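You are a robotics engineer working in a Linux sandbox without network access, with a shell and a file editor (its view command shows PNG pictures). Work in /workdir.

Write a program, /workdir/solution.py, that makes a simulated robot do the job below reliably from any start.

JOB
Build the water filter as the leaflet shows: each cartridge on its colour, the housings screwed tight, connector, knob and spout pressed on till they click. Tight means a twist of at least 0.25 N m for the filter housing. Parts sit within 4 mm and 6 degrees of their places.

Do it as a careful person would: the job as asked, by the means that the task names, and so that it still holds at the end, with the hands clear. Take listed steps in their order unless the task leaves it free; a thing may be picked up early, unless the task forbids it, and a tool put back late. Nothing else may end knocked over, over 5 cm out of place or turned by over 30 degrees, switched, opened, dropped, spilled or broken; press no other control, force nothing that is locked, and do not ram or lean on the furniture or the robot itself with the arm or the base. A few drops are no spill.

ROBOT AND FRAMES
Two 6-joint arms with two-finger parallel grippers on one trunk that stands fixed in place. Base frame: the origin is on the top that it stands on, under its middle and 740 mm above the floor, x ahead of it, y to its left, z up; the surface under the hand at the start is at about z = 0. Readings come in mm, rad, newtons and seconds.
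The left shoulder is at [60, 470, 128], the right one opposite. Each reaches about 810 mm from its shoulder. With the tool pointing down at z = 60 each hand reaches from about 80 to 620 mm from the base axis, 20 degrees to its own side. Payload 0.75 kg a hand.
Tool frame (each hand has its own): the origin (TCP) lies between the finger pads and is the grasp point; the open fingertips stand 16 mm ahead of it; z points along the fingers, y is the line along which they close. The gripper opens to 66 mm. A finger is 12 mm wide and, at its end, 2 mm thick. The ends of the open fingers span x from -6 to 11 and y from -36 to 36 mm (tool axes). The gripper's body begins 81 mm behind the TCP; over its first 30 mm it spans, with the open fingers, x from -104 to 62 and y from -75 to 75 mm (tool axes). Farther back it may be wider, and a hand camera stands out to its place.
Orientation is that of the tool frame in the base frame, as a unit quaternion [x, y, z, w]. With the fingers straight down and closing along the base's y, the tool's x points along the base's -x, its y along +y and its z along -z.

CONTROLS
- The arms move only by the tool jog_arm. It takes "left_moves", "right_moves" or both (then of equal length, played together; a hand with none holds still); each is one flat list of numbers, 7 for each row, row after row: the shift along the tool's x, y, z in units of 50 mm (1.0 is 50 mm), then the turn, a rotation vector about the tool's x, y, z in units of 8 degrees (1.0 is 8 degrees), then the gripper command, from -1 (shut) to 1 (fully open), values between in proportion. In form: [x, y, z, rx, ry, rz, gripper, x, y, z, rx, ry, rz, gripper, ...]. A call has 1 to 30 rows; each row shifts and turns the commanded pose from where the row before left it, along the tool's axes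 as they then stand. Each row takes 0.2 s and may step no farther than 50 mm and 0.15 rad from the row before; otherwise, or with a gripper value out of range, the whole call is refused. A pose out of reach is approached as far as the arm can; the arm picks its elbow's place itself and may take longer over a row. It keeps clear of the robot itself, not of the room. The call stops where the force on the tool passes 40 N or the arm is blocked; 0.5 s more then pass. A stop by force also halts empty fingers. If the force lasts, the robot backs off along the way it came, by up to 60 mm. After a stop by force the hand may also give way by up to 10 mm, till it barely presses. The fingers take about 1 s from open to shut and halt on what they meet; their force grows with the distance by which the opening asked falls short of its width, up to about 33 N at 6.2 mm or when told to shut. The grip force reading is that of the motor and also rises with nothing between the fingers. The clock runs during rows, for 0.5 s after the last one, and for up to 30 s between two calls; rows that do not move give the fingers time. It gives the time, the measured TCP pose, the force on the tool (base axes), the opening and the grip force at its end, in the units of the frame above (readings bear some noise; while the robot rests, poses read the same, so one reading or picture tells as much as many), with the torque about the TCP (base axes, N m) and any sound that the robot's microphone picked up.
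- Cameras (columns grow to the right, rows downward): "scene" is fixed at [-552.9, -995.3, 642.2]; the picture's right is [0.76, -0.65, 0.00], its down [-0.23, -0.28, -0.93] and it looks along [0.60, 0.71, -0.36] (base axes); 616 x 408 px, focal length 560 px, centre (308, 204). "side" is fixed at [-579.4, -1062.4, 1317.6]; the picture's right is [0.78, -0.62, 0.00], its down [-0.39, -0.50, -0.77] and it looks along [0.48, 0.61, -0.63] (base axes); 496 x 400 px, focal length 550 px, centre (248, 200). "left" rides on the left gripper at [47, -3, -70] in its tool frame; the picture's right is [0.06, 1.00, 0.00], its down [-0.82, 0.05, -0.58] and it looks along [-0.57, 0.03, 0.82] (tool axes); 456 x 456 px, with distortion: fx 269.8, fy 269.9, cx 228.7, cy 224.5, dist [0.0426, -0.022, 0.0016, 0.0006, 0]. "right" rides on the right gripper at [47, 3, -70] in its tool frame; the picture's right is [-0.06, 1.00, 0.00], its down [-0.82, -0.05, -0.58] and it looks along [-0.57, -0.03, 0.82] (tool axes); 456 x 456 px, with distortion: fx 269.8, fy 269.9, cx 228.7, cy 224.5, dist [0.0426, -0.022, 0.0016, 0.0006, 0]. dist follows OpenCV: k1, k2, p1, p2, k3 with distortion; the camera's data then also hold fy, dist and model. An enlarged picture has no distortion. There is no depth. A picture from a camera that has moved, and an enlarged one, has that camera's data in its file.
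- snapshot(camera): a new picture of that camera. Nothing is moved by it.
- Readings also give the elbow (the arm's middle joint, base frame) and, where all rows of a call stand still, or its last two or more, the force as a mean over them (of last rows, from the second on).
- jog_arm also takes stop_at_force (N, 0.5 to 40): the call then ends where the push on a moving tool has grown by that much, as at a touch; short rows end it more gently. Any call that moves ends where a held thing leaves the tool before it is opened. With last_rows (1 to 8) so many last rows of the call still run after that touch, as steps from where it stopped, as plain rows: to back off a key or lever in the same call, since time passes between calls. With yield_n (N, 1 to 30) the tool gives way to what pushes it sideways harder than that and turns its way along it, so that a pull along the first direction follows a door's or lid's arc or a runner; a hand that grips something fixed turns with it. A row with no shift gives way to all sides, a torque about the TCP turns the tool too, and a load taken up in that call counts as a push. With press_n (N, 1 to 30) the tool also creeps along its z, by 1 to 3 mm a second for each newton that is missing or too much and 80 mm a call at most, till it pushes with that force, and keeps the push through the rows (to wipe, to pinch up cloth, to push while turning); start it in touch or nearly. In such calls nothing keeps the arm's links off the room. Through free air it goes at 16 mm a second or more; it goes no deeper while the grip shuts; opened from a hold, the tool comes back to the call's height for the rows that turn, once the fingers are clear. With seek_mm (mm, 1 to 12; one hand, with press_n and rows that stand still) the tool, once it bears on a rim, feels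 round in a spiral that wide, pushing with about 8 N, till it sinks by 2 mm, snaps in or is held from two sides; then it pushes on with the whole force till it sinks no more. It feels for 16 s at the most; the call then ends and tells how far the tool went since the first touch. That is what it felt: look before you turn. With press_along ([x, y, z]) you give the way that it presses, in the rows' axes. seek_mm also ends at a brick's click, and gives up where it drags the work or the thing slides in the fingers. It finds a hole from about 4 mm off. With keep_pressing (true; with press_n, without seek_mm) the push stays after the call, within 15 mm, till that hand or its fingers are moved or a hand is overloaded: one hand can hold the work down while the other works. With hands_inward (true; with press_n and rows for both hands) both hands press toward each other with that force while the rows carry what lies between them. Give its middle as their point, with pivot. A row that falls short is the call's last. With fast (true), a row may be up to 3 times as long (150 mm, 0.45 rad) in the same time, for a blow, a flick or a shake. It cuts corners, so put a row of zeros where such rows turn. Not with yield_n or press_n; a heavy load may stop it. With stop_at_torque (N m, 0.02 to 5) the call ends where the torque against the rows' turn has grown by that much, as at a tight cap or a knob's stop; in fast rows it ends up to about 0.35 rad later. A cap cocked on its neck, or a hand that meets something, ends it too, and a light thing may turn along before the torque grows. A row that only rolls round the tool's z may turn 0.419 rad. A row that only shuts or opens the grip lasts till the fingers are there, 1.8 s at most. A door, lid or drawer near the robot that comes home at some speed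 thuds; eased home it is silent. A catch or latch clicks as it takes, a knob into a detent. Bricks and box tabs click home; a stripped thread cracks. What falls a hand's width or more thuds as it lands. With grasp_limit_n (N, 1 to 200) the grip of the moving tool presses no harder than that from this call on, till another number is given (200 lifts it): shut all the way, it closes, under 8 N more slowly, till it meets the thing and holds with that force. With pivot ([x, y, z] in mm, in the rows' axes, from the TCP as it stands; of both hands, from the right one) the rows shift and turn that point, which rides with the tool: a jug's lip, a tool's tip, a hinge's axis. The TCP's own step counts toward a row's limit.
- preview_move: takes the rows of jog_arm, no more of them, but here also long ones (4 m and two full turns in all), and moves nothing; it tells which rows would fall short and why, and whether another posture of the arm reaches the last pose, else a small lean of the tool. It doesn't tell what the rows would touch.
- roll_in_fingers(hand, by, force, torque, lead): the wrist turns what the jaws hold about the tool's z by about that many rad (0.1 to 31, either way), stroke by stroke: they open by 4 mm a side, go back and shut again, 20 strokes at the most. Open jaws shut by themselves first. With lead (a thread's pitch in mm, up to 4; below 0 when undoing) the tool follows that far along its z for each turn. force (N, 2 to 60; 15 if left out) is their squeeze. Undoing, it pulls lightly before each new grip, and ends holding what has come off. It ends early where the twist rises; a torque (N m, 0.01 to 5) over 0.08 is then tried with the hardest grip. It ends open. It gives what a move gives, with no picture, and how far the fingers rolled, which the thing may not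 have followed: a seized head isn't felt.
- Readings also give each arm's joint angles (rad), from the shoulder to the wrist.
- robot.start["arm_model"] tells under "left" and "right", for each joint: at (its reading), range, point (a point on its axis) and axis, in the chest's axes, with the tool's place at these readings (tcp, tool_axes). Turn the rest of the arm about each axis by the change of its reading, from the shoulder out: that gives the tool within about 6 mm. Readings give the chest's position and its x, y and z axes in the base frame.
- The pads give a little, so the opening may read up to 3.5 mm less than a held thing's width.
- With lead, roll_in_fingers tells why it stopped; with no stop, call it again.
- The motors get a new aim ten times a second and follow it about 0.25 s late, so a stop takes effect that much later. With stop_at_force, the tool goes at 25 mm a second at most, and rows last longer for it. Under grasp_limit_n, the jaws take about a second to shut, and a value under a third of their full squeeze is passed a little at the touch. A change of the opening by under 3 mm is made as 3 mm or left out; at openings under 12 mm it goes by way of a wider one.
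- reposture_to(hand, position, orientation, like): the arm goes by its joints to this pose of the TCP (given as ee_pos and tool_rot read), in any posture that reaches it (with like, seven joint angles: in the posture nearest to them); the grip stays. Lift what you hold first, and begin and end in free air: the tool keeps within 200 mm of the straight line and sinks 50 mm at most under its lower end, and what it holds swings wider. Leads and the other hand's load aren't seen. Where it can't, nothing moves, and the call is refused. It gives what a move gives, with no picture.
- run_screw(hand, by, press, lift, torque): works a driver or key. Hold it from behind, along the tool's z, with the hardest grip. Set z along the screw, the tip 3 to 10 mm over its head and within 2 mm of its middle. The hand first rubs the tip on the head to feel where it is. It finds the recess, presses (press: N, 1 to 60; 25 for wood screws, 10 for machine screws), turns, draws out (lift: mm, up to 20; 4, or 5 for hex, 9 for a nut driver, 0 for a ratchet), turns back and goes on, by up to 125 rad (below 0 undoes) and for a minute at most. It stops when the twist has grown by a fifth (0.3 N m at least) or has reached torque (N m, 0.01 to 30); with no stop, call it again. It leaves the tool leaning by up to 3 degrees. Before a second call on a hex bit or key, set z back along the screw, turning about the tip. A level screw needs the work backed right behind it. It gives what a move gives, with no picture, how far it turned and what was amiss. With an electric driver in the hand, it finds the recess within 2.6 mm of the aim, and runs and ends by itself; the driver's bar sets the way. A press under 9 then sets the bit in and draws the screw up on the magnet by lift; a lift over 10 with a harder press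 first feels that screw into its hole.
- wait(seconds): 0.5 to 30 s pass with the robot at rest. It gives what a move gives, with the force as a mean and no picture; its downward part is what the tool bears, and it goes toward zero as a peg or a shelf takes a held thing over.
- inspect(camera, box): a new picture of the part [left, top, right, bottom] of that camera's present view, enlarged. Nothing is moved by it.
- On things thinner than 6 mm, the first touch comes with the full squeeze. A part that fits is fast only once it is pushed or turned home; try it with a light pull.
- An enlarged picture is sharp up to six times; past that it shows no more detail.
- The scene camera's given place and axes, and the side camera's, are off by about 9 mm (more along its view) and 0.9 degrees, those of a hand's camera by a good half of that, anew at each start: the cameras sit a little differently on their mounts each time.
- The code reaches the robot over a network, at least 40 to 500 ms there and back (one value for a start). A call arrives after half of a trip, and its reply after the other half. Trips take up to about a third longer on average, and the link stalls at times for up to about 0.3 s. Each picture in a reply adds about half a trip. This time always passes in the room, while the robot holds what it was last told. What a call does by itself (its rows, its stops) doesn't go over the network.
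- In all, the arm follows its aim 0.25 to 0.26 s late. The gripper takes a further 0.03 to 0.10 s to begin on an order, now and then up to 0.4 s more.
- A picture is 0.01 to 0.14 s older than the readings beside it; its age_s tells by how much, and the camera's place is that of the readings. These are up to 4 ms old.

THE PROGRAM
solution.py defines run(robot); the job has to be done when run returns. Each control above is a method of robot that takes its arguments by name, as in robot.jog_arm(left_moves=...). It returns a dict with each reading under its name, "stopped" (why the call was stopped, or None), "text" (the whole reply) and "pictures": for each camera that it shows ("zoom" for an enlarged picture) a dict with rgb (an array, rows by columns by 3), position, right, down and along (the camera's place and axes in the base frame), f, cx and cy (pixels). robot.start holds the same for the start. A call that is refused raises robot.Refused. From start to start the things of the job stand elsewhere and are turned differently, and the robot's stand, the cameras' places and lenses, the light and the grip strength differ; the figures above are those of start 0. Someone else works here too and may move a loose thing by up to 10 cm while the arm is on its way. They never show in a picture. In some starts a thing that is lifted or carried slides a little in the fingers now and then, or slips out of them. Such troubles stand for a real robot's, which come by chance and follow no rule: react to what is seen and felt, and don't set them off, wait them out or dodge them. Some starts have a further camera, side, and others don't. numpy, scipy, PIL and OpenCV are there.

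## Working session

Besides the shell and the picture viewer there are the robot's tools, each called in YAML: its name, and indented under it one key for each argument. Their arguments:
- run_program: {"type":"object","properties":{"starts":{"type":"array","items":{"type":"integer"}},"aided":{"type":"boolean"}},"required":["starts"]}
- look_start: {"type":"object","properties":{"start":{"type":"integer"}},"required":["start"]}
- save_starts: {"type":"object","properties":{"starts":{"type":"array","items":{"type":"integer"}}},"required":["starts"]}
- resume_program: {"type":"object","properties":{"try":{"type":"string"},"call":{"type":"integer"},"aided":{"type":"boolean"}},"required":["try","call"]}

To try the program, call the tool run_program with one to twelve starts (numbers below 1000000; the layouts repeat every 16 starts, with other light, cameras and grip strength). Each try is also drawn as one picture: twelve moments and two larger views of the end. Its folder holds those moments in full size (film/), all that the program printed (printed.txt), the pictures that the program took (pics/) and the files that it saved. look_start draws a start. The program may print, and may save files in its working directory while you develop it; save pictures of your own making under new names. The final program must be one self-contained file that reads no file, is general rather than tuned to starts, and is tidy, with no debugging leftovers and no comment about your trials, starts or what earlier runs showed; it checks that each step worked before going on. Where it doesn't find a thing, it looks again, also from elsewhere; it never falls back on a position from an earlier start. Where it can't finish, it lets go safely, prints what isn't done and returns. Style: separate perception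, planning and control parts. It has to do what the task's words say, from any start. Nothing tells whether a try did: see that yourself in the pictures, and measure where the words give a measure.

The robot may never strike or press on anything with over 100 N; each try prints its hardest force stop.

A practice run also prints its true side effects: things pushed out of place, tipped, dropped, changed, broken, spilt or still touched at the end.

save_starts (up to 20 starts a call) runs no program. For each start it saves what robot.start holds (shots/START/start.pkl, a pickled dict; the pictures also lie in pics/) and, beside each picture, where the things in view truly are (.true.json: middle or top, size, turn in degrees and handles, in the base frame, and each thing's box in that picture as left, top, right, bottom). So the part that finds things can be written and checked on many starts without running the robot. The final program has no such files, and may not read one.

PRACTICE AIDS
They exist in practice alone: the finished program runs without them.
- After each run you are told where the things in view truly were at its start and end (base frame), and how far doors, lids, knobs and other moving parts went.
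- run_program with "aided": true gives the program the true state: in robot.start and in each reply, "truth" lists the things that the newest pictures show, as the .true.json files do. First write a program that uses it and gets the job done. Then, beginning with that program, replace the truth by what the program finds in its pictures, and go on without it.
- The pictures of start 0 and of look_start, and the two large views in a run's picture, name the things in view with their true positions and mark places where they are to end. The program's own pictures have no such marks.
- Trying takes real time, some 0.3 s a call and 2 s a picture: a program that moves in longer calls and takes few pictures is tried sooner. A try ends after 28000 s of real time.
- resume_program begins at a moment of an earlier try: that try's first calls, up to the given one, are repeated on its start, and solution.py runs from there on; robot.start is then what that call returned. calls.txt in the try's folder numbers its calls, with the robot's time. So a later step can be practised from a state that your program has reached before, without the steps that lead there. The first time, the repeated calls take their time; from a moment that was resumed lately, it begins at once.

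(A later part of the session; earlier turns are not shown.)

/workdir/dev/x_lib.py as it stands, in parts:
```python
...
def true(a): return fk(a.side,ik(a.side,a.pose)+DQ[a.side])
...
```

```bash
cd /workdir && cat src/d_fitting.py src/e_calibration.py dev/common.py
```

```text
# ======================================================================
# Perception: fitting shapes to the edges in pictures
# ======================================================================


def picture_pose(picture):
    u, _, vt = np.linalg.svd(np.c_[picture["right"], picture["down"], picture["along"]])
    return pose(u @ vt, picture["position"])


class View:
    """A picture of a hand camera, with the readings at which it was taken."""

    def __init__(self, picture, linkage, joints, opening):
        self.linkage, self.joints, self.opening = linkage, joints, opening
        self.focal = np.array([picture["f"], picture.get("fy", picture["f"])])
        self.centre = np.array([picture["cx"], picture["cy"]]) - 0.5
        self.lens = np.array(picture.get("dist", np.zeros(5)))
        self.rgb = np.asarray(picture["rgb"], np.uint8)
        self.size = np.array(self.rgb.shape[1::-1])
        self.image = cv2.GaussianBlur(self.rgb.astype(np.float32), (0, 0), 0.7)
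        self.locate()

    def locate(self):
        """Place the camera, and mask the fingers, by the arm's present calibration."""
        self.tool = self.linkage.true_tool(self.joints)
        self.pose = self.tool @ self.linkage.camera_mount()
        self.from_world = inverse(self.pose)
        fingers = np.zeros(self.rgb.shape[:2], np.uint8)
        for side, k in itertools.product((1, -1), range(len(FINGER_SECTIONS) - 1)):
            corners = carry(self.tool, finger_corners(self.opening, side, FINGER_SECTIONS[k:k + 2]))
            cv2.fillConvexPoly(fingers, cv2.convexHull(self.project(corners).round().astype(np.int32)), 1)
        rim = self.focal[0] * (0.012 if self.linkage.calibrated else 0.09)
        self.clear = cv2.distanceTransform(1 - fingers, cv2.DIST_L2, 3) > rim

    def pixels(self, points):
        """Pixels of points given in the camera's frame."""
        x = points[..., :2] / np.maximum(points[..., 2:], 1.0)
        k1, k2, p1, p2, _ = self.lens
        near = np.clip(x, -1, 1)
        r2, xy = (near ** 2).sum(-1, keepdims=True), near[..., :1] * near[..., 1:]
        x = x * (1 + k1 * r2 + k2 * r2 ** 2) + 2 * xy * [p1, p2] + (r2 + 2 * near ** 2) * [p2, p1]
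        return np.clip(x * self.focal + self.centre, -2e4, 2e4)

    def project(self, points):
        return self.pixels(carry(self.from_world, points))

    def shows(self, pixels, border=2):
        inside = ((pixels >= border) & (pixels <= self.size - 1 - border)).all(-1)
        at = np.clip(pixels.round().astype(int), 0, self.size - 1)
        return inside & self.clear[at[..., 1], at[..., 0]]

    def sample(self, pixels, image=None):
        image = self.image if image is None else image
        at = pixels.astype(np.float32)
        return cv2.remap(image, at[..., 0], at[..., 1], cv2.INTER_LINEAR, borderMode=cv2.BORDER_REPLICATE)


def outline(solid, step):
    """Points and tangents along the edges of a solid that is given in the camera's frame."""
    eye, half = -solid.frame[:3, 3] @ solid.frame[:3, :3], solid.half
    points, tangents = [np.zeros((0, 3))], [np.zeros((0, 3))]

    def add_line(a, b):
        n = max(1, int(np.linalg.norm(b - a) / step))
        points.append(a + (b - a) * (np.arange(n)[:, None] + 0.5) / n)
        tangents.append(np.tile(unit(b - a), (n, 1)))

    if not solid.is_round:
        for axis, i, j in itertools.product(range(3), (1, -1), (1, -1)):
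            add_line(half * np.roll([-1, i, j], axis), half * np.roll([1, i, j], axis))
    else:
        for radius, z in itertools.product((solid.radius, solid.bore), (-half[2], half[2])):
            if radius and solid.rims:
                points.append(circle(radius, z, max(8, int(2 * np.pi * radius / step))))
                tangents.append(points[-1][:, [1, 0, 2]] * [-1, 1, 0] / radius)
        away = np.hypot(eye[0], eye[1])
        for side in (1, -1) if away > solid.radius else ():
            a = np.arctan2(eye[1], eye[0]) + side * np.arccos(solid.radius / away)
            foot = solid.radius * np.array([np.cos(a), np.sin(a), 0])
            add_line(foot - half[2] * UP, foot + half[2] * UP)
    return carry(solid.frame, np.vstack(points)), np.vstack(tangents) @ solid.frame[:3, :3].T


@dataclass
class Edges:
    """Edge points that a view should show, with the change of colour across them."""
    points: np.ndarray
    pixels: np.ndarray
    normals: np.ndarray
    contrast: np.ndarray
    owner: np.ndarray


def in_front_of(others, rays):
    """Those of the solids (camera frame) that any of the rays may meet."""
    if not others:
        return []
    centres = np.array([s.frame[:3, 3] for s in others])
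    sizes = np.array([np.linalg.norm(s.half) for s in others])
    along = np.maximum(centres @ rays.T, 0).max(1)
    return [s for s, met in zip(others, (centres ** 2).sum(1) - along ** 2 < (sizes + 3) ** 2) if met]


def expected_edges(view, solids, others, most=260):
    """The visible edges of the solids (base frame) among the others; None if there are too few."""
    solids, others = placed(solids, view.from_world), placed(others, view.from_world)
    span = 2 * max(np.linalg.norm(s.half) for s in solids)
    spacing = [max(min(5 * np.linalg.norm(s.frame[:3, 3]) / view.focal[0], span / 16), span / 120) for s in solids]
    outlines = [outline(s, step) for s, step in zip(solids, spacing)]
    points, tangents = map(np.vstack, zip(*outlines))
    owner = np.repeat(np.arange(len(solids)), [len(p) for p, _ in outlines])
    keep = np.flatnonzero((points[:, 2] > 20) & view.shows(view.pixels(points), 3))
    if len(keep) < 12:
        return None
    keep = keep[::1 + len(keep) // (4 * most)]
    points, tangents, owner = points[keep], tangents[keep], owner[keep]
    depth = np.linalg.norm(points, axis=1)
    across = unit(np.cross(points, tangents)) * depth[:, None] / 1500
    scene = solids + in_front_of(others, unit(points))
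    hit, which = cast(scene, unit(np.vstack([points + across, points - across])))
    hit, which = hit.reshape(2, -1), which.reshape(2, -1)
    colours = np.array([s.colour for s in scene] + [TABLE], float)
    contrast = colours[which[0]] - colours[which[1]]
    alike = np.linalg.norm(contrast, axis=1) < 30
    stands_out = np.abs(np.minimum(hit[0], 1e4) - np.minimum(hit[1], 1e4)) > 8
    own = which == owner
    keep = np.where(own, np.abs(hit - depth) < 5, hit > depth - 0.6).all(0)
    keep &= (own[0] != own[1]) & (stands_out | ~alike)
    if keep.sum() < 10:
        return None
    contrast[alike] = np.nan
    points, tangents, across = points[keep], tangents[keep], across[keep]
    pixels = view.pixels(points)
    normals = unit(view.pixels(points + 0.1 * tangents) - pixels)[:, ::-1] * [-1, 1]
    normals *= np.sign(((view.pixels(points + across) - pixels) * normals).sum(1))[:, None]
    return Edges(points, pixels, normals, unit(contrast[keep]), owner[keep])


def match_edges(view, edges, reach):
    """For each expected edge point: how many pixels off the picture has it, and how clearly."""
    offsets = np.linspace(-1, 1, 33) * (reach + 1)
    lines = edges.pixels[:, None] + offsets[:, None] * edges.normals[:, None]
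    ahead, behind = (view.sample(lines + side * edges.normals[:, None]) for side in (1, -1))
    change = ahead - behind
    unsigned = np.isnan(edges.contrast[:, :1])
    strength = np.where(unsigned, np.linalg.norm(change, axis=2),
                        np.einsum("nkc,nc->nk", change, np.nan_to_num(edges.contrast)))
    peak = view.shows(lines)
    peak[:, 1:-1] &= (strength[:, 1:-1] >= strength[:, :-2]) & (strength[:, 1:-1] > strength[:, 2:])
    merit = np.where(peak, np.sqrt(np.maximum(strength, 0)) * np.exp(-0.5 * (offsets / reach) ** 2), 0)[:, 1:-1]
    i, j = np.arange(len(merit)), merit.argmax(1) + 1
    a, b, c = strength[i, j - 1], strength[i, j], strength[i, j + 1]
    fraction = 0.5 * np.clip((a - c) / np.minimum(a - 2 * b + c, -1e-6), -1, 1)
    brightness = (ahead[i, j] + behind[i, j]).mean(1) / 2 + 30
    clarity = np.clip((b / brightness - 0.04) / 0.14, 0, 1) * (merit.max(1) > 0)
    return offsets[j] + fraction * (offsets[1] - offsets[0]), clarity


def edge_slopes(view, edges, centre):
    """Pixels that the edges move for a shift of the shape and a turn about the centre (base axes)."""
    moved = view.pixels(edges.points[:, None] + 0.01 * view.from_world[:3, :3].T) - edges.pixels[:, None]
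    slopes = np.einsum("nkc,nc->nk", moved, edges.normals) / 0.01
    return np.c_[slopes, np.cross(carry(view.pose, edges.points) - centre, slopes)]


@dataclass
class Fit:
    pose: np.ndarray
    score: float = 0.0
    count: int = 0
    information: np.ndarray = field(default_factory=lambda: np.zeros((6, 6)))


def slack(shift_mm, turn_deg, axes=np.eye(3)):
    """Information matrix of a guess that may be off by so much along and about the axes."""
    spread = np.r_[np.broadcast_to(shift_mm, 3), np.broadcast_to(turn_deg, 3) * DEG]
    both = np.kron(np.eye(2), axes)
    return both @ np.diag(spread ** -2.0) @ both.T


def fit_shape(views, solids, guess, prior, others=(), reaches=(7, 4, 2, 1.5)):
    """Move the shape from the guess till its edges lie on those of the views.

    The reaches, in pixels of an unenlarged picture, say how far to search in each round.
    """
    result = Fit(guess)
    for reach in reaches:
        found = []
        for view in views:
            edges = expected_edges(view, placed(solids, result.pose), others)
            if edges is not None:
                scale = max(1.0, view.focal[0] / 350)
                off, clarity = match_edges(view, edges, reach * scale)
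                found.append(np.c_[edge_slopes(view, edges, result.pose[:3, 3]) / scale, off / scale, clarity])
        if not found:
            return Fit(guess)
        found = np.vstack(found)
        slopes, off, clarity = found[:, :6], found[:, 6], found[:, 7]
        pull, step = prior @ difference(guess, result.pose), np.zeros(6)
        for width in reach / np.array([1, 1.5, 2, 3]):
            weights = clarity / (1 + ((off - slopes @ step) / width) ** 2) ** 2
            weights *= min(1.0, 150 * len(views) / len(off)) / max(1.0, width) ** 2
            information = (slopes.T * weights) @ slopes
            step = np.linalg.solve(information + prior, (slopes.T * weights) @ off + pull)
        score = np.mean(clarity * (np.abs(off - slopes @ step) < 1))
        result = Fit(nudged(result.pose, step), score, len(off), information)
    return result


# ======================================================================
# Perception: calibrating the arms on the filter base
# ======================================================================


class Calibration:
    """Finds the errors of both arms, and the base's place, from how the base appears to the hands."""

    def __init__(self, linkages):
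        self.linkages = list(linkages)
        self.sightings = {linkage: [] for linkage in self.linkages}
        self.base = None

    def add(self, view, fit):
        into_camera = np.kron(np.eye(2), view.from_world[:3, :3])
        covariance = np.linalg.inv(into_camera @ fit.information @ into_camera.T + slack(50, 20))
        covariance += np.linalg.inv(slack(0.2, 0.06))
        weights = np.linalg.cholesky(np.linalg.inv(covariance)).T
        self.sightings[view.linkage].append((view.joints, view.from_world @ fit.pose, weights))
        self.base = fit.pose if self.base is None else self.base

    def misfits(self, linkage, base):
        joints, seen, weights = map(np.array, zip(*self.sightings[linkage]))
        predicted = inverse(linkage.true_tool(joints) @ linkage.camera_mount()) @ base
        turns = turn_vector(predicted[:, :3, :3] @ seen[:, :3, :3].transpose(0, 2, 1))
        return np.einsum("nij,nj->ni", weights, np.c_[predicted[:, :3, 3] - seen[:, :3, 3], turns])

    def solve(self):
        arms = [linkage for linkage in self.linkages if self.sightings[linkage]]

        def residuals(x):
            self.base = flat(x[0], x[1], x[2] * DEG)
            out = [x[3:]]
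            for linkage, errors in zip(arms, x[3:].reshape(len(arms), -1)):
                linkage.errors = linkage.EXPECTED + errors * linkage.SPREAD
                misfit = self.misfits(linkage, self.base)
                out.append((misfit / (1 + (misfit ** 2).sum(1, keepdims=True) / 20) ** 0.4).ravel())
            return np.concatenate(out)

        start = [self.base[:2, 3], [heading(self.base) / DEG]] + [(k.errors - k.EXPECTED) / k.SPREAD for k in arms]
        solution = least_squares(residuals, np.concatenate(start), ftol=1e-3, max_nfev=12)
        residuals(solution.x)
        return solution
import pickle,json,glob,time,os,sys
for f in sorted(glob.glob('/workdir/src/*.py')): exec(compile(open(f).read(),f,'exec'))
np.set_printoptions(precision=2,suppress=True,linewidth=200)
def grid(ims,n,name='/tmp/m.png'):
    ims=list(ims); ims+=[0*ims[0]]*(-len(ims)%n)
    cv2.imwrite(name,np.vstack([np.hstack(ims[i:i+n]) for i in range(0,len(ims),n)])[...,::-1])
def draw(view,solids,M,others=(),scale=1,im=None,mask=False):
    if im is None:
        im=view.rgb.copy()
        if mask: im[~view.clear]=im[~view.clear]//2+np.uint8([0,0,90])
        im=cv2.resize(im,None,fx=scale,fy=scale,interpolation=cv2.INTER_CUBIC)
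    E=expected_edges(view,placed(solids,M),list(others))
    if E is not None:
        s=max(1,view.focal[0]/350); off,w=match_edges(view,E,1.5*s)
        for u,r,c in zip(E.pixels,off/s,w):
            cv2.circle(im,tuple(np.int32(((u+.5)*scale-.5)*16)),12,(0,255,0) if abs(r)<1 and c>.3 else (255,0,255),-1,cv2.LINE_AA,4)
    return im
def loadpic(f):
    p=json.load(open(f[:-4]+'.json')); p['rgb']=cv2.imread(f)[...,::-1].copy(); return p
MOUNT={'left':pose(turn(np.array([-28.05,-26.47,83.67])*DEG),[47.3,-2.8,-70.4]),'right':pose(turn(np.array([-26.86,-28.56,90.25])*DEG),[47.3,2.85,-69.55])}
```

```bash
cd /workdir && cat dev/x_lib.py dev/e13.py dev/t_geo3.py dev/t_geo5.py dev/t_geo4.py dev/t_lay.py; cat /tmp/show /tmp/mont.py /tmp/lastrun
```

```text
import numpy as np, cv2, time, pickle
from scipy.spatial.transform import Rotation as Rot
np.set_printoptions(precision=3, suppress=True, linewidth=200)
def rv(v): return Rot.from_rotvec(v).as_matrix()
def logr(R): return Rot.from_matrix(R).as_rotvec()
def Rz(a): return rv([0,0,a])
def Ry(a): return rv([0,a,0])
def Rx(a): return rv([a,0,0])
def T(R=np.eye(3),p=(0,0,0)):
    M=np.eye(4); M[:3,:3]=R; M[:3,3]=p; return M
def inv(M): return T(M[:3,:3].T,-M[:3,:3].T@M[:3,3])
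SH={'left':np.array([60,470,128.]),'right':np.array([60,-470,128.])}
SG={'left':np.array([-1,1,1,-1,1,-1.]),'right':np.ones(6)}
L1=np.hypot(300,59.55); A1=np.arctan2(59.55,300); L2=300.; L3=199.7
def fk(side,q):
    R=Rz(q[0]); e=SH[side]+R@Ry(q[1]+A1)@[0,0,L1]
    R=R@Ry(q[1]+q[2]); w=e+R@[0,0,L2]
    R=R@Rz(q[3])@Ry(q[4])@Rz(q[5])
    return T(R,w+R[:,2]*L3)
def ik(side,M):
    w=M[:3,3]-M[:3,2]*L3-SH[side]
    q0=np.arctan2(w[1],w[0]); r=np.hypot(w[0],w[1]); d=np.linalg.norm(w)
    c=(d*d-L1*L1-L2*L2)/(2*L1*L2)
    if abs(c)>1: return None
    b=np.arccos(c); a=np.arctan2(r,w[2])-np.arctan2(L2*np.sin(b),L1+L2*c)
    q1=a-A1; q2=b+A1
    W=(Rz(q0)@Ry(q1+q2)).T@M[:3,:3]
    q4=np.arccos(np.clip(W[2,2],-1,1)); q3=np.arctan2(W[1,2],W[0,2]); q5=np.arctan2(W[2,1],-W[2,0])
    return np.array([q0,q1,q2,q3,q4,q5])
def down(yaw,pitch=0.):
    return Rz(yaw)@Ry(np.pi-pitch)
RD=[]
class Arm:
    def __init__(s,robot,side):
        s.r=robot; s.side=side; s.take(robot.start); s.cmd=s.pose.copy(); s.grip=1.
    def take(s,r):
        s.last=r; d=s.side
        s.pose=T(Rot.from_quat(r[d+'_tool_rot']).as_matrix(),r[d+'_ee_pos'])
        s.q=np.delete(np.array(r[d+'_joint angles']),2)*SG[d]
        s.f=np.array(r[d+'_wrist_force']); s.tq=np.array(r[d+'_wrist_torque']); s.w=r[d+'_gripper_width']; s.gf=r[d+'_gripper_force']
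    def rows(s,path,grip=None):
        if grip is not None: s.grip=grip
        out=[]
        for M in path:
            D=inv(s.cmd)@M
            out.append(list(D[:3,3]/50)+list(logr(D[:3,:3])/np.radians(8))+[s.grip]); s.cmd=M.copy()
        return out
    def play(s,rows,**kw):
        for i in range(0,len(rows),30):
            r=s.r.jog_arm(**{s.side+'_moves':[float(x) for row in rows[i:i+30] for x in row]},**kw); s.take(r); RD.append(dict(side=s.side,cmd=s.cmd.copy(),q=s.q,pose=s.pose,f=s.f,tq=s.tq,kw=kw))
            if r['stopped']: print('STOP',r['stopped']); break
        return r
    def line(s,M,step=40.,grip=None,**kw):
        A=s.cmd; v=logr(A[:3,:3].T@M[:3,:3]); d=M[:3,3]-A[:3,3]
        n=int(max(1,np.ceil(np.linalg.norm(d)/step),np.ceil(np.linalg.norm(v)/.14)))
        return s.play(s.rows([T(A[:3,:3]@rv(v*k/n),A[:3,3]+d*k/n) for k in range(1,n+1)],grip),**kw)
    def joint(s,M,grip=None,**kw):
        a=ik(s.side,s.cmd); b=ik(s.side,M); n=1
        while True:
            P=[fk(s.side,a+(b-a)*k/n) for k in range(n+1)]
            if all(np.linalg.norm(u[:3,3]-v[:3,3])<45 and np.linalg.norm(logr(u[:3,:3].T@v[:3,:3]))<.14 for u,v in zip(P,P[1:])): break
            n+=1
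        return s.play(s.rows(P[1:],grip),**kw)
    def err(s):
        return np.r_[s.pose[:3,3]-s.cmd[:3,3],np.degrees(logr(s.pose[:3,:3]@s.cmd[:3,:3].T))]
def lookat(side,target,dist,elev,az=None):
    t=np.array(target,float)
    if az is None: az=np.arctan2(*(t-SH[side])[1::-1])
    R=down(az,np.radians(90-elev)-np.radians(22))
    d=Rz(az)@[np.cos(np.radians(elev)),0,-np.sin(np.radians(elev))]
    return T(R,t-d*dist-R@[47,0,-70])
def cam_of(side,pose):
    s=1 if side=='left' else -1
    along=np.array([-0.575,0.0335*s,0.8175]); right=np.array([0.0585*s,0.9983,0.0]); 
    along/=np.linalg.norm(along); right-=along*(right@along); right/=np.linalg.norm(right)
    return pose@T(np.c_[right,np.cross(along,right),along],[47,-3*s,-70])
def zoom_at(robot,arm,pt,size):
    c=inv(cam_of(arm.side,arm.pose))@np.r_[pt,1]; u=228.7+270*c[0]/c[2]; v=224.5+270*c[1]/c[2]; h=min(227,max(38,size/2*270/c[2]))
    u=np.clip(u,h,456-h); v=np.clip(v,h,456-h)
    return robot.inspect(camera=arm.side,box=[int(u-h),int(v-h),int(u+h),int(v+h)])
LOG=[]
def shot(robot,arm,box=None,tag=''):
    r=robot.snapshot(camera=arm.side) if box is None else robot.inspect(camera=arm.side,box=box)
    p=list(r['pictures'].values())[0]
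    LOG.append(dict(side=arm.side,q=arm.q.copy(),pose=arm.pose.copy(),cmd=arm.cmd.copy(),w=arm.w,f=arm.f.copy(),pic=p,tag=tag))
    return p
def dump(robot):
    pickle.dump(dict(rd=RD,log=LOG,truth=robot.start.get('truth')),open('log.pkl','wb'))
def truth(robot,name):
    return [t for t in robot.start['truth'] if t['name']==name]
DQ={'left':np.radians([2.4,-.2,.1,-6.7,.6,0]),'right':np.radians([.2,-.1,.2,.3,-1,-3.1])}
def to_read(side,M): return fk(side,ik(side,M)-DQ[side])
def true(a): return fk(a.side,ik(a.side,a.pose)+DQ[a.side])
def goto(a,M,joint=False,**kw):
    return (a.joint if joint else a.line)(to_read(a.side,M),**kw)
def settle(a,M,tip=(0,0,0),tol=.5,n=10):
    tip=np.r_[tip,1]; log=[]
    for k in range(n):
        C=true(a); e=(M@tip-C@tip)[:3]; w=logr(M[:3,:3]@C[:3,:3].T); log.append(np.round(e,1).tolist()+[round(np.degrees(np.linalg.norm(w)),1)])
        if np.hypot(e[0],e[1])<tol and abs(e[2])<1.5 and np.linalg.norm(w)<.015: break
        if np.linalg.norm(w)<.006: w*=0
        p=(a.cmd@tip)[:3]; R=rv(.7*w)@a.cmd[:3,:3]
        a.line(T(R,p+e-R@tip[:3]))
    print('settle',len(log),log if len(log)<3 else [log[0],log[-1]])
def shift(a,d,**kw): return a.line(T(a.cmd[:3,:3],a.cmd[:3,3]+d),**kw)
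def tell(a,tag,r=None):
    r=r or a.last; extra=[l for l in r['text'].split('\n') if not l.startswith(('left_','right_','chest','t:','left joints','right joints'))]
    print(tag,'pos',np.round(true(a)[:3,3],1),'lag',np.round(a.err()[:3],1),'f',a.f,'w',a.w,a.gf,extra)
def grip(a,g,**kw):
    return a.play(a.rows([a.cmd],g),**kw)
def where(robot,name,near):
    r=robot.snapshot(camera='side'); t=[t for t in r['truth'] if name in t['name']]
    if t: t=min(t,key=lambda t:np.linalg.norm(np.array(t['centre'][:2])-near[:2])); print('   TRUTH',t['name'],t['centre'],t['yaw'],t['tilt'],t['foot_top_z'])
    else: print('   TRUTH none')
def descend(a,M,tip,h0,h1,step=2.5,free=0,verbose=True):
    """M final pose; go from h0 above to h1 above"""
    tip=np.r_[tip,1]; goto(a,T(p=[0,0,h0+12])@M); base=(a.cmd@tip)[:3].copy(); log=[]
    for k in range(40):
        C=true(a); e=(M@tip-C@tip)[:3]; h=-e[2]; w=logr(M[:3,:3]@C[:3,:3].T); p=(a.cmd@tip)[:3]
        log.append('(%.1f %.1f h%.1f fz%.0f fxy%.0f)'%(e[0],e[1],h,a.f[2],np.hypot(*a.f[:2])))
        if h<h1 or a.f[2]>14 or a.last['stopped']: break
        d=np.r_[.7*e[:2]*(h>free),-step if h<h0+3 else -5]
        if free<h<free+5 and np.hypot(*e[:2])>.9: d[2]=0
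        p=p+d; p[:2]=base[:2]+np.clip(p[:2]-base[:2],-6,6)
        R=rv(.5*w*(np.linalg.norm(w)>.008)*(h>free))@a.cmd[:3,:3]
        a.line(T(R,p-R@tip[:3]))
        if 'sound' in a.last['text'] or 'click' in a.last['text']: tell(a,'SOUND')
    print('descend',' '.join(log if verbose else log[-1:]))
def opening(w): return w/33-1
def rep(a,M,like=None):
    M=to_read(a.side,M); q=ik(a.side,M) if like is None else like
    t0=a.last['t']
    try:
        r=a.r.reposture_to(hand=a.side,position=[float(x) for x in M[:3,3]],orientation=[float(x) for x in Rot.from_matrix(M[:3,:3]).as_quat()],like=[float(x) for x in np.insert(q*SG[a.side],2,0)])
    except a.r.Refused as e:
        print('refused',e); return False
    a.take(r); a.cmd=M; print('rep %.1fs'%(r['t']-t0),np.round(a.err(),1),np.round(a.q-q,2),r['stopped']); return True
def run(robot):
    L=Arm(robot,'left'); R=Arm(robot,'right')
    goto(L,T(down(0),[300,420,300]),True)
    def look(A,tgt,dist,el,az,sz,tag):
        M=lookat(A.side,tgt,dist,el,az)
        if ik(A.side,M) is None: print('no',tag,az); return
        if rep(A,M):
            r=zoom_at(robot,A,apply(A.pose@inv(true(A)),tgt),sz); LOG.append(dict(side=A.side,q=A.q.copy(),pose=A.pose.copy(),w=A.w,pic=list(r['pictures'].values())[0],tag=tag))
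    for az,el in((.3,35),(-.5,35),(.9,40),(.3,60),(-.2,65),(.8,65)): look(R,(510,-355,80),300,el,az,230,'spout')
    for az,el in((.3,45),(.7,55)): look(R,(527,-342,40),260,el,az,70,'spoutfoot')
    for az,el in((1.,85),(.6,65),(2.,70),(1.5,60)): look(R,(233,-371,28),260,el,az-1.,150,'housing')
    for az,el in((1.,85),(.8,50),(1.5,50)): look(R,(209,-84,10),250,el,az,70,'connector')
    for az,el in((.8,65),(1.,50)): look(R,(457,-64,10),260,el,az,70,'knob')
    for az,el in((1.,60),(1.4,50)): look(R,(290,-100,45),250,el,az,90,'sockets')
    rep(R,T(down(0),[330,-300,300]))
    for az,el in((-.5,85),(0,50),(-1.,50)): look(L,(364,345,14),250,el,az,110,'ring')
    look(L,(274,350,14),330,85,-.5,300,'board')
    for az,el in((-.5,70),(0,40),(-.4,40)): look(L,(458,473,48),290,el,az,140,'cartridge')
    look(L,(0,0,150),450,20,-1.9,900,'pole'); look(L,(0,0,150),450,30,-2.4,900,'pole')
    tgt=(330,-100,330)
    M=lookat('left',tgt,400,0,-1.2); q=ik('left',to_read('left',M)); print(q); rep(L,M,q+[0,0,0,-np.pi*np.sign(q[3]),-2*q[4],-np.pi*np.sign(q[5])] if abs(q[3])>1.57 else q)
    for yaw,w in((-1.2+np.pi,66),(-1.2+np.pi/2,66),(-1.2,66),(-1.2,0),(-1.2+np.pi/2,0)):
        rep(R,T(down(yaw),[330,-100,240])); grip(R,opening(w))
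        r=zoom_at(robot,L,apply(L.pose@inv(true(L)),tgt),300); LOG.append(dict(side='left',q=L.q.copy(),pose=L.pose.copy(),other=R.q.copy(),opose=R.pose.copy(),w=R.w,pic=list(r['pictures'].values())[0],tag='hand'))
    dump(robot)
def apply(M,X): return np.asarray(X,float)@M[:3,:3].T+M[:3,3]
exec(open('common.py').read())
def base(G):
    g=type('G',(),G); S=[]
    for z,r in((g.slab-g.rr,g.rr),(g.rb,g.rr)):
        x,y=g.ex-r,g.ey-r; c=[(-x,-y,z),(x,-y,z),(x,y,z),(-x,y,z)]
        S+=[rod(r,c[i],c[i-1],WHITE) for i in range(4)]
    S+=[block([-g.ex+1.5,-g.ey+1.5,2],[g.ex-1.5,g.ey-1.5,g.slab-2],WHITE),block([-g.ex+4,-g.ey+4,2],[g.ex-4,g.ey-4,g.slab],WHITE)]
    for i,c in enumerate((YELLOW,BLACK,BLUE)):
        at=(g.x0+i*g.dx,0); dk=tuple(np.array(c)*.3+40)
        S+=[tube(g.cr,g.slab,g.cz,WHITE,g.ch,at),tube(g.ch+.1,g.slab,g.cz-.02,dk,g.ch-.01,at,False),tube(g.ch,g.slab,g.slab+.5,dk,0,at,False),tube(g.pr,g.slab,g.pz,c,0,at)]
    S+=[tube(g.gr,g.slab,g.gz,GREEN,0,(g.gx,0)),tube(g.gh,g.slab,g.gz+.01,BLACK,0,(g.gx,0)),tube(g.sr,g.slab,g.sz,CHROME,0,(g.sx,g.sy)),tube(g.sh,g.slab,g.sz+.01,CHROME,0,(g.sx,g.sy)),tube(g.kr,g.slab,g.kz,BLACK,0,(g.kx,g.ky)),tube(g.mr,g.kz,g.mz,CHROME,0,(g.kx,g.ky))]
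    return S
G=dict(slab=34.2,ex=190,ey=50,rr=6,rb=7.3,x0=-105,dx=85,cr=23,ch=19.6,cz=50.2,pr=6,pz=55.8,gx=-167,gr=11,gh=5.3,gz=49,sx=166.3,sy=20,sr=10,sh=5.5,sz=52.6,kx=135,ky=-24,kr=10,kz=39.7,mr=4.1,mz=52.2)
CAL=pickle.load(open('cal.pkl','rb'))
def linkage(run,side):
    K=Linkage(side,MOUNT[side]); x=CAL[run,side]; K.errors[:6]=x[:6]; K.errors[6:12]=x[15:21]
    K.errors[12:]=difference(pose(turn(x[9:12]),x[6:9])@K.mount,K.mount); K.calibrated=True; return K
def views(run):
    Ks={s:linkage(run,s) for s in SHOULDERS}
    return Ks,[View(l['pic'],Ks[l['side']],Ks[l['side']].solve_near(l['pose'],l['q']),66) for l in pickle.load(open(f'../runs/{run}/log.pkl','rb'))['log']]
if __name__=='__main__':
    Ks,V=views('007_start19'); S=base(G); B=flat(295,50,-np.pi/2); ims=[]
    for v in V[::6]:
        t=time.time(); f=fit_shape([v],S,B,slack(5,2)); print(round(time.time()-t,2),round(f.score,2),f.count,difference(f.pose,B)/[1,1,1,DEG,DEG,DEG]); ims.append(draw(v,S,f.pose,mask=True))
    grid(ims,4)
exec(open('t_geo4.py').read())
def lie(x,y,yaw,r,L): return flat(x,y,yaw*DEG,r)@about(1,np.pi/2)@shift(z=-L/2)
ims=[]
def go(model,G,vs,M,fixed=(),others=(),pr=slack(1,.5),show=(0,-1)):
    f=fit_shape(vs,model(G),M,slack(4,3),others); print('  start fit',round(f.score,2),difference(f.pose,M)/[1,1,1,DEG,DEG,DEG])
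    G,Ms=bundle(lambda G:model(G),G,vs,f.pose,pr,fixed,others=others)
    ims.extend(draw(vs[i],model(G),Ms[i],others) for i in show); return Ms
def P(G): return type('G',(),G)
go(lambda G:(lambda g:[tube(g.r,0,g.h,WHITE,g.b),tube(g.cr,g.c0,g.L,WHITE)])(P(G)),dict(r=28,h=12,b=26,cr=27.7,c0=82,L=102),VS['housing'],lie(233,-371,-117,28,102))
go(lambda G:(lambda g:[tube(g.pr,0,g.g0,WHITE),tube(g.gr,g.g0,g.g1,GREEN),tube(g.br,g.g1,g.L,WHITE)])(P(G)),dict(pr=5,g0=14,g1=32,gr=9.5,br=4.7,L=50),VS['connector'],lie(209,-84,137,9.5,50))
go(lambda G:(lambda g:[tube(g.r,0,g.L,BLACK)])(P(G)),dict(r=13.7,L=21),VS['knob'],flat(457,-64,0))
board=[block([-35,-125,0],[35,125,5],WOOD)]+[block([x-2,-125,5],[x+2,125,14],WOOD) for x in(-12,12)]
go(lambda G:(lambda g:[tube(g.r,0,g.L,RED,g.b)])(P(G)),dict(r=29.5,b=24.5,L=5),VS['ring'],flat(364,345,0,14),others=placed(board,flat(274,350,-93*DEG)))
go(lambda G:(lambda g:[tube(g.r,0,g.a,WHITE),tube(g.br,g.a,g.b,YELLOW),tube(g.r,g.b,g.L,WHITE,g.h),tube(g.h,g.b,g.b+.5,BLACK,rims=False)])(P(G)),dict(r=18,a=5,b=90,L=95,br=17,h=6.5),VS['cartridge'],flat(458,473,0))
go(lambda G:(lambda g:[block([-g.x,-g.y,0],[g.x,g.y,g.z],WOOD),tube(g.r,g.z-1,g.z+.01,BLACK,at=(g.hx,g.hy))])(P(G)),dict(x=35,y=75,z=25,r=6,hx=-2,hy=-38),VS['spout'],flat(483,-333,-101*DEG))
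def spout(G):
    g=P(G); a=np.linspace(0,g.sw*DEG*10,9); pts=[(0,0,g.s1)]+[(g.R*(1-np.cos(t)),0,g.h+g.R*np.sin(t)) for t in a]
    return [tube(5,0,21,CHROME),tube(g.sr,g.s0,g.s1,CHROME)]+[rod(g.r,p,q,CHROME) for p,q in zip(pts,pts[1:])]
holder=placed([block([-35,-75,0],[35,75,25],WOOD)],flat(485,-333.5,-100.2*DEG))
Ms=go(spout,dict(sr=9,s0=21,s1=46,R=34,h=119,sw=16,r=5),VS['spout']+VS['foot'],flat(526,-343,-131*DEG,4)@about(1,3*DEG),others=holder,show=(0,1,5,6)); print(Ms[0], inverse(flat(485,-333.5,-100.2*DEG))@Ms[0])
grid(ims[2:4]+ims[-6:],4)
__name__='x'; exec(open('t_geo3.py').read())
def dshape(S,S2,E,M):
    P=np.zeros_like(E.points)
    for k in np.unique(E.owner):
        i=E.owner==k; a,b=S[k],S2[k]; l=carry(inverse(M@a.frame),E.points[i])
        if not a.is_round: l=l*b.half/a.half
        else:
            rho=np.hypot(l[:,0],l[:,1]); sc=np.where(np.abs(rho-a.radius)<=np.abs(rho-a.bore),b.radius/a.radius,b.bore/max(a.bore,1e-9))
            l=l*np.c_[sc,sc,np.full(len(l),b.half[2]/a.half[2])]
        P[i]=carry(M@b.frame,l)
    return P
def bundle(model,G,views,M,prior,fixed=(),rounds=(2,1.5,1.5,1,1),others=()):
    G=dict(G); keys=[k for k in G if k not in fixed]; Ms=[M]*len(views) if np.ndim(M)==2 else list(M); M0=list(Ms)
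    for reach in rounds:
        S=model(G); S2=[model({**G,k:G[k]+.01}) for k in keys]; n=len(keys); A=np.eye(n)*1.; b=np.zeros(n); sc=[]
        for i,v in enumerate(views):
            f=fit_shape([v],S,Ms[i],prior,others,(reach*2,reach)); Ms[i]=f.pose; sc.append(f.score)
            E=expected_edges(v,placed(S,f.pose),list(others)); s=max(1,v.focal[0]/350)
            if E is None: continue
            off,w=match_edges(v,E,reach*s); J=edge_slopes(v,E,f.pose[:3,3])
            Jg=np.stack([((v.pixels(dshape(S,s2,E,v.from_world@f.pose))-E.pixels)*E.normals).sum(1)/.01 for s2 in S2],1)
            W=w/(1+(off/(reach*s/2))**2)**2/s; Hi=np.linalg.inv((J.T*W)@J+prior); X=(J.T*W)@Jg; g=(J.T*W)@off+prior@difference(M0[i],f.pose)
            A+=(Jg.T*W)@Jg-X.T@Hi@X; b+=(Jg.T*W)@off-X.T@Hi@g
        for k,x in zip(keys,np.linalg.solve(A,b)): G[k]+=x
    print(np.round(sc,2) if len(sc)<9 else np.mean(sc),{k:round(float(v),1) for k,v in G.items()})
    return G,Ms
def calibrated(run,B):
    Ks,V=views_(run); C=Calibration(Ks.values()); S=base(G)
    for v in V: C.add(v,fit_shape([v],S,B,slack(20,10)))
    t=time.time(); o=C.solve(); print(run,o.cost,o.x[:3],time.time()-t)
    for v in V: v.locate()
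    return Ks,V,C
def views_(run):
    Ks={}
    for side in SHOULDERS:
        K=Linkage(side,MOUNT[side]); x=CAL[run,side]; K.errors[:6]=x[:6]; K.errors[6:12]=x[15:21]
        K.errors[12:18]=difference(pose(turn(x[9:12]),x[6:9])@K.mount,K.mount); K.calibrated=True; Ks[side]=K
    return Ks,[View(l['pic'],Ks[l['side']],Ks[l['side']].solve_near(l['pose'],l['q']),66) for l in pickle.load(open(f'../runs/{run}/log.pkl','rb'))['log']]
if len(sys.argv)>1:
    Ks,V,C=calibrated('007_start3',flat(295,50,-np.pi/2)); pickle.dump({s:k.errors for s,k in Ks.items()},open('cal3.pkl','wb'))
    _,V2,C2=calibrated('007_start6',flat(312,49,-94*DEG))
    G,Ms=bundle(base,G,V+V2,[C.base]*len(V)+[C2.base]*len(V2),slack(.5,.2),fixed=('ex',))
    print(np.mean([M[2,3] for M in Ms]))
else:
    Ks={s:Linkage(s,MOUNT[s]) for s in SHOULDERS}
    for s,e in pickle.load(open('cal3.pkl','rb')).items(): Ks[s].errors=e; Ks[s].calibrated=True
    def view3(side,p,w=66):
        K=Ks[side]; return View(p,K,K.solve(picture_pose(p)@inverse(K.mount))[0],w)
    fs=sorted(glob.glob('../runs/021_start3/pics/*zoom.png'))
    tags=['spout']*6+['foot']*2+['housing']*4+['connector']*3+['knob']*2+['sockets']*2+['ring']*3+['board']+['cartridge']*3
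    VS={}
    for i,(f,t) in enumerate(zip(fs,tags)): VS.setdefault(t,[]).append(view3('right' if i<19 else 'left',loadpic(f)))
import json,glob,numpy as np,pickle
ALL={}
for s in range(16):
    d={}
    for f in sorted(glob.glob(f'/workdir/shots/{s}/pics/*.true.json')):
        x=json.load(open(f))
        for t in (x if isinstance(x,list) else x['things']): d[(t['name'],tuple(t['centre']))]=t
    ALL[s]=list(d.values())
if __name__=='__main__':
  for s in range(16):
    st=pickle.load(open(f'/workdir/shots/{s}/start.pkl','rb'))
    print(s,'L',np.round(st['left_ee_pos']),'R',np.round(st['right_ee_pos']),list(st['pictures']))
    ab={'filter base':'BASE','sealing ring':'r','filter housing':'H','hose connector':'con','flow knob':'knob','filter spout':'spout','sediment cartridge':'cY','carbon cartridge':'cK','mineral cartridge':'cB'}
    print('   ',' '.join(f"{ab[t['name']]}({t['centre'][0]:.0f},{t['centre'][1]:.0f}"+(f",{t['yaw']:.0f}" if ab[t['name']] in('BASE','H','con','spout') else '')+(f",t{t['tilt']}" if ab[t['name']] in('H','con') and t['tilt']!=90 else '')+")" for t in sorted(ALL[s],key=lambda t:t['name']) if t['name'] in ab))
    print('    other:',' '.join(f"{t['name']}({t['centre'][0]:.0f},{t['centre'][1]:.0f})" for t in ALL[s] if t['name'] not in ab))
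#!/bin/bash
cd ${3:-$(/tmp/lastrun)}; python3 /tmp/mont.py /tmp/m.png ${1:-5} $(ls pics/*.png | grep -v -e 000_ -e side -e scene| tail -${2:-20}); python3 -c "
from PIL import Image
i=Image.open('/tmp/m.png'); s=min(1,1500/i.width); i.resize((int(i.width*s),int(i.height*s)),Image.LANCZOS).save('/tmp/m.png')"
import sys
from PIL import Image
out=sys.argv[1]; n=int(sys.argv[2]); fs=sys.argv[3:]
ims=[Image.open(f).convert('RGB') for f in fs]
w=max(i.size[0] for i in ims);h=max(i.size[1] for i in ims)
M=Image.new('RGB',(n*w,((len(ims)+n-1)//n)*h))
for k,im in enumerate(ims): M.paste(im,((k%n)*w,(k//n)*h))
M.save(out)
#!/bin/bash
ls -d /workdir/runs/* | sort | tail -1
```

```bash
cd /workdir && python dev/t_lay.py; ls runs; ls shots/0 shots/0/pics; python -c "
import json;d=json.load(open('/workdir/shots/0/pics/000_scene.true.json'));print(json.dumps(d)[:3500])"
```

```text
0 L [294. 398. 277.] R [ 396. -470.  203.] ['scene', 'right', 'left', 'side']
    cK(190,375) BASE(147,206,28) H(141,-276,56) H(233,10,174) H(308,-140,174) spout(430,-269,-19) knob(130,-153) con(466,70,80) cB(499,523) r(269,399) r(359,397) r(449,395) cY(238,536)
    other: valve shroud(370,-495) valve shroud(370,-400) blue cross handle(265,-505)
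1 L [287.  27. 258.] R [ 341. -241.  231.] ['scene', 'right', 'left', 'side']
    cK(199,410) BASE(295,-50,-90) H(411,-209,127) H(100,-170,165) H(513,-409,-176) spout(384,-392,-25) knob(155,-328) con(260,-320,161) cB(162,17) r(172,287) r(259,264) r(345,240) cY(437,168)
    other: spout holder(355,-363) filter leaflet(589,6) ribbed board(259,264)
2 L [338. 388. 269.] R [ 396. -469.  204.] ['scene', 'right', 'left', 'side']
    cK(136,337) BASE(305,135,-91) H(90,-292,-5) H(252,-118,179) H(441,132,58) spout(356,-307,-37) knob(114,-72) con(456,-20,131) cB(295,511) r(254,406) r(344,404) r(434,403) cY(433,301)
    other: valve shroud(370,-495) valve shroud(370,-400) blue cross handle(265,-505)
3 L [298. 189. 250.] R [342. -85. 229.] ['scene', 'right', 'left', 'side']
    cK(131,250) BASE(295,50,-90) H(233,-371,-117) H(446,-166,78) H(430,106,121) spout(504,-369,-41) knob(457,-64) con(209,-84,137) cB(446,275) r(184,354) r(274,350) r(364,345) cY(458,473)
    other: ribbed board(274,350) filter leaflet(609,50) spout holder(483,-333)
4 L [339.  98. 258.] R [ 302. -183.  255.] ['scene', 'right', 'left', 'side']
    cK(373,195) BASE(229,16,-92) H(227,-268,-24) H(243,-390,167) H(79,-208,142) spout(421,-422,-45) knob(325,-129) con(325,-49,-135) cB(347,105) r(139,297) r(229,296) r(319,296) cY(285,429)
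    other: filter leaflet(559,-51) spout holder(403,-385) ribbed board(229,296)
5 L [362. 293. 258.] R [288. -34. 274.] ['scene', 'right', 'left', 'side']
    cK(460,81) BASE(238,85,48) H(247,-386,-150) H(384,-185,20) H(190,-168,-96) spout(322,-324,-30) knob(468,-380) con(460,-311,-59) cB(148,316) r(261,341) r(351,328) r(440,316) cY(210,469)
    other: ribbed board(351,328) spout holder(295,-292) filter leaflet(611,48)
6 L [311. 168. 230.] R [ 336. -108.  230.] ['scene', 'right', 'left', 'side']
    cK(306,398) BASE(312,49,-94) H(106,-252,-17) H(141,-47,-105) H(428,-298,29) spout(319,-308,-35) knob(431,37) con(353,-232,2) cB(374,435) r(269,300) r(359,299) r(449,298) cY(180,370)
    other: ribbed board(359,299) spout holder(295,-274) filter leaflet(606,91)
7 L [301. 186. 288.] R [284. -51. 254.] ['scene', 'right', 'left', 'side']
    cK(325,453) BASE(277,73,-91) H(392,-128,56) H(385,61,-81) H(529,-133,171) spout(379,-327,-34) knob(191,-323) con(372,-202,150) cB(239,400) r(219,319) r(309,323) r(399,326) cY(426,185)
    other: ribbed board(309,323) filter leaflet(579,163) spout holder(354,-294)
8 L [343.  80. 252.] R [ 314. -160.  230.] ['scene', 'right', 'left', 'side']
    cK(334,339) BASE(275,-35,-90) H(230,-432,90) H(431,-211,156) H(428,-73,154) spout(478,-480,-57) knob(123,-238) con(186,-201,-97) cB(462,37) r(315,235) r(404,232) r(494,230) cY(369,24)
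    other: ribbed board(404,232) filter leaflet(613,-38) spout holder(468,-440)
9 L [312. 166. 275.] R [344. -75. 228.] ['scene', 'right', 'left', 'side']
    cK(418,423) BASE(211,67,-121) H(387,-414,156) H(201,-201,132) H(164,-336,130) spout(384,-317,-22) knob(444,-29) con(491,-270,76) cB(293,453) r(226,325) r(316,332) r(406,340) cY(528,416)
    other: filter leaflet(594,25) spout holder(353,-290) ribbed board(316,332)
10 L [300. 292. 343.] R [348. -57. 228.] ['scene', 'right', 'left', 'side']
    cK(586,433) BASE(283,106,-85) H(274,-211,100) H(450,-45,-145) H(447,68,100) spout(491,-248,-24) knob(87,-191) con(178,-82,112) cB(66,217) r(251,359) r(341,356) r(431,353) cY(306,529)
    other: spout holder(461,-219) filter leaflet(609,100) ribbed board(341,356)
11 L [363. 352. 307.] R [288. -10. 228.] ['scene', 'right', 'left', 'side']
    cK(243,506) BASE(372,157,80) H(207,-228,-13) H(209,-90,122) H(332,-118,147) spout(404,-296,-33) knob(177,118) con(137,-266,-141) cB(171,609) r(231,420) r(321,414) r(411,407) cY(524,461)
    other: ribbed board(321,414) spout holder(378,-263) filter leaflet(605,143)
12 L [320. 456. 346.] R [ 395. -470.  203.] ['scene', 'right', 'left', 'side']
    cK(195,539) BASE(127,200,23) H(201,-14,-76,t0) H(517,-124,83) H(393,116,-176) spout(355,-88,-41) knob(92,29) con(160,-58,21) cB(182,399) r(279,456) r(369,453) r(459,449) cY(444,588)
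    other: valve shroud(320,-445) valve shroud(320,-350) red cross handle(215,-355)
13 L [346. 235. 263.] R [340. -95. 229.] ['scene', 'right', 'left', 'side']
    cK(246,420) BASE(278,-19,-87) H(468,-291,-134) H(105,-306,20) H(116,-138,179) spout(327,-325,-19) knob(232,-443) con(380,-94,-149) cB(167,377) r(159,254) r(248,244) r(338,234) cY(397,448)
    other: ribbed board(248,244) filter leaflet(559,42) spout holder(295,-299)
14 L [312. 164. 230.] R [ 328. -131.  229.] ['scene', 'right', 'left', 'side']
    cK(474,366) BASE(153,-58,96) H(311,-256,-76) H(430,-130,-7) H(335,-38,144) spout(478,-469,-11) knob(387,-212) con(401,-398,-110) cB(312,415) r(166,224) r(252,252) r(337,280) cY(363,104)
    other: ribbed board(252,252) filter leaflet(609,-39) spout holder(443,-448)
15 L [312. 166. 230.] R [ 333. -117.  229.] ['scene', 'right', 'left', 'side']
    cK(545,422) BASE(183,61,92) H(53,-208,-158) H(273,-271,-36) H(96,-317,-19) spout(422,-285,-39) knob(331,-115) con(495,-215,145) cB(379,127) r(195,366) r(283,350) r(372,334) cY(343,201)
    other: spout holder(400,-249) ribbed board(283,350) filter leaflet(602,128)
002_start3
003_start7
004_start3
005_start3
006_start3
007_start19
007_start3
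007_start6
008_start3
008_start8
009_start3
010_start8
011_start3
012_start3
013_start3
014_start3
015_start3
016_start3
017_start3
018_start3
019_start3
020_start3
021_start3
022_start3
shots/0:
pics
start.pkl

shots/0/pics:
000_left.json
000_left.png
000_left.true.json
000_right.json
000_right.png
000_right.true.json
000_scene.json
000_scene.png
000_scene.true.json
000_side.json
000_side.png
000_side.true.json
{"time_s": 0.0, "things": [{"name": "filter base", "centre": [147.0, 206.0, 29.0], "size": [380.0, 100.0, 58.0], "yaw": 28.0, "tilt": 0, "foot_top_z": [0.0, 58.0], "box": [159, 202, 263, 274]}, {"name": "sealing ring", "centre": [269.0, 399.0, 17.0], "size": [59.0, 59.0, 5.0], "yaw": -91.0, "tilt": 0, "foot_top_z": [14.0, 19.0], "box": [207, 203, 227, 211]}, {"name": "sediment cartridge", "centre": [238.0, 536.0, 48.0], "size": [36.0, 36.0, 95.0], "yaw": 106.0, "tilt": 0, "foot_top_z": [0.0, 95.0], "box": [181, 173, 191, 193]}, {"name": "sealing ring", "centre": [359.0, 397.0, 17.0], "size": [59.0, 59.0, 5.0], "yaw": -91.0, "tilt": 0, "foot_top_z": [14.0, 19.0], "box": [232, 196, 251, 204]}, {"name": "carbon cartridge", "centre": [190.0, 375.0, 48.0], "size": [36.0, 36.0, 95.0], "yaw": -101.0, "tilt": 0, "foot_top_z": [0.0, 95.0], "box": [190, 189, 205, 222]}, {"name": "sealing ring", "centre": [449.0, 395.0, 17.0], "size": [59.0, 59.0, 5.0], "yaw": -91.0, "tilt": 0, "foot_top_z": [14.0, 19.0], "box": [256, 190, 274, 197]}, {"name": "mineral cartridge", "centre": [499.0, 523.0, 48.0], "size": [36.0, 36.0, 95.0], "yaw": 85.0, "tilt": 0, "foot_top_z": [0.0, 95.0], "box": [248, 158, 260, 187]}, {"name": "filter housing", "centre": [141.0, -276.0, 28.0], "size": [56.0, 56.0, 102.0], "yaw": 56.0, "tilt": 90, "foot_top_z": [0.0, 56.0], "box": [322, 282, 357, 330]}, {"name":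 "filter housing", "centre": [233.0, 10.0, 28.0], "size": [56.0, 56.0, 102.0], "yaw": 174.0, "tilt": 90, "foot_top_z": [0.0, 56.0], "box": [264, 232, 310, 263]}, {"name": "filter housing", "centre": [308.0, -140.0, 28.0], "size": [56.0, 56.0, 102.0], "yaw": 174.0, "tilt": 90, "foot_top_z": [0.0, 56.0], "box": [327, 242, 371, 275]}, {"name": "hose connector", "centre": [466.0, 70.0, 10.0], "size": [19.0, 19.0, 50.0], "yaw": 80.0, "tilt": 90, "foot_top_z": [0.0, 19.0], "box": [331, 219, 343, 228]}, {"name": "flow knob", "centre": [130.0, -153.0, 11.0], "size": [28.0, 28.0, 21.0], "yaw": -31.0, "tilt": 0, "foot_top_z": [0.0, 21.0], "box": [290, 285, 303, 299]}, {"name": "filter spout", "centre": [430.0, -269.0, 85.0], "size": [18.0, 85.0, 159.0], "yaw": -19.0, "tilt": 3, "foot_top_z": [4.0, 167.0], "box": [411, 209, 438, 258]}, {"name": "valve shroud", "centre": [370.0, -495.0, 14.0], "size": [39.0, 39.0, 27.0], "yaw": -90.0, "tilt": 0, "foot_top_z": [0.0, 27.0], "box": [482, 305, 502, 325]}, {"name": "valve shroud", "centre": [370.0, -400.0, 14.0], "size": [39.0, 39.0, 27.0], "yaw": -90.0, "tilt": 0, "foot_top_z": [0.0, 27.0], "box": [444, 288, 463, 307]}, {"name": "blue cross handle", "centre": [265.0, -505.0, 14.0], "size": [57.0, 57.0, 27.0], "yaw": -30.0, "tilt": 0, "foot_top_z": [0.0, 27.0], "box": [452, 324, 481, 345]}]}
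```

View /workdir/start0/pics/000_scene.png

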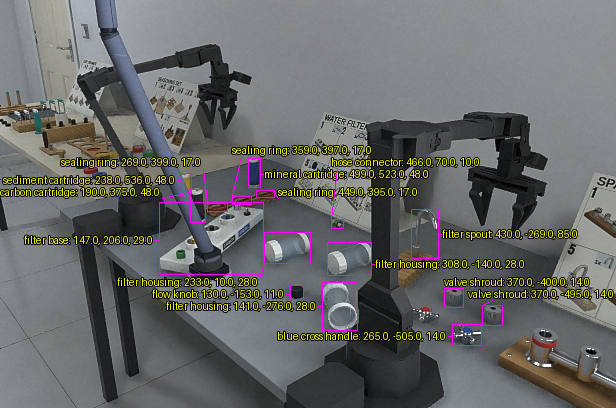

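```bash
cd /workdir && /tmp/show 6 30 runs/021_start3; cp /tmp/m.png /tmp/m1.png; ls runs/002_start3/pics runs/003_start7/pics runs/004_start3/pics | head -60; python3 /tmp/mont.py /tmp/m2.png 4 $(for s in 1 3 4 5 6 7; do echo shots/$s/pics/000_left.png shots/$s/pics/000_right.png; done)
```

```text
runs/002_start3/pics:
000_left.json
000_left.png
000_right.json
000_right.png
000_scene.json
000_scene.png
000_side.json
000_side.png

runs/003_start7/pics:
000_left.json
000_left.png
000_right.json
000_right.png
000_scene.json
000_scene.png
000_side.json
000_side.png
001_zoom.json
001_zoom.png
002_zoom.json
002_zoom.png
003_zoom.json
003_zoom.png
004_zoom.json
004_zoom.png
005_zoom.json
005_zoom.png
006_zoom.json
006_zoom.png
007_zoom.json
007_zoom.png
008_zoom.json
008_zoom.png

runs/004_start3/pics:
000_left.json
000_left.png
000_right.json
000_right.png
000_scene.json
000_scene.png
000_side.json
000_side.png
057_left.json
057_left.png
058_zoom.json
058_zoom.png
062_left.json
062_left.png
063_zoom.json
063_zoom.png
066_left.json
066_left.png
067_zoom.json
067_zoom.png
071_left.json
071_left.png
072_zoom.json
```

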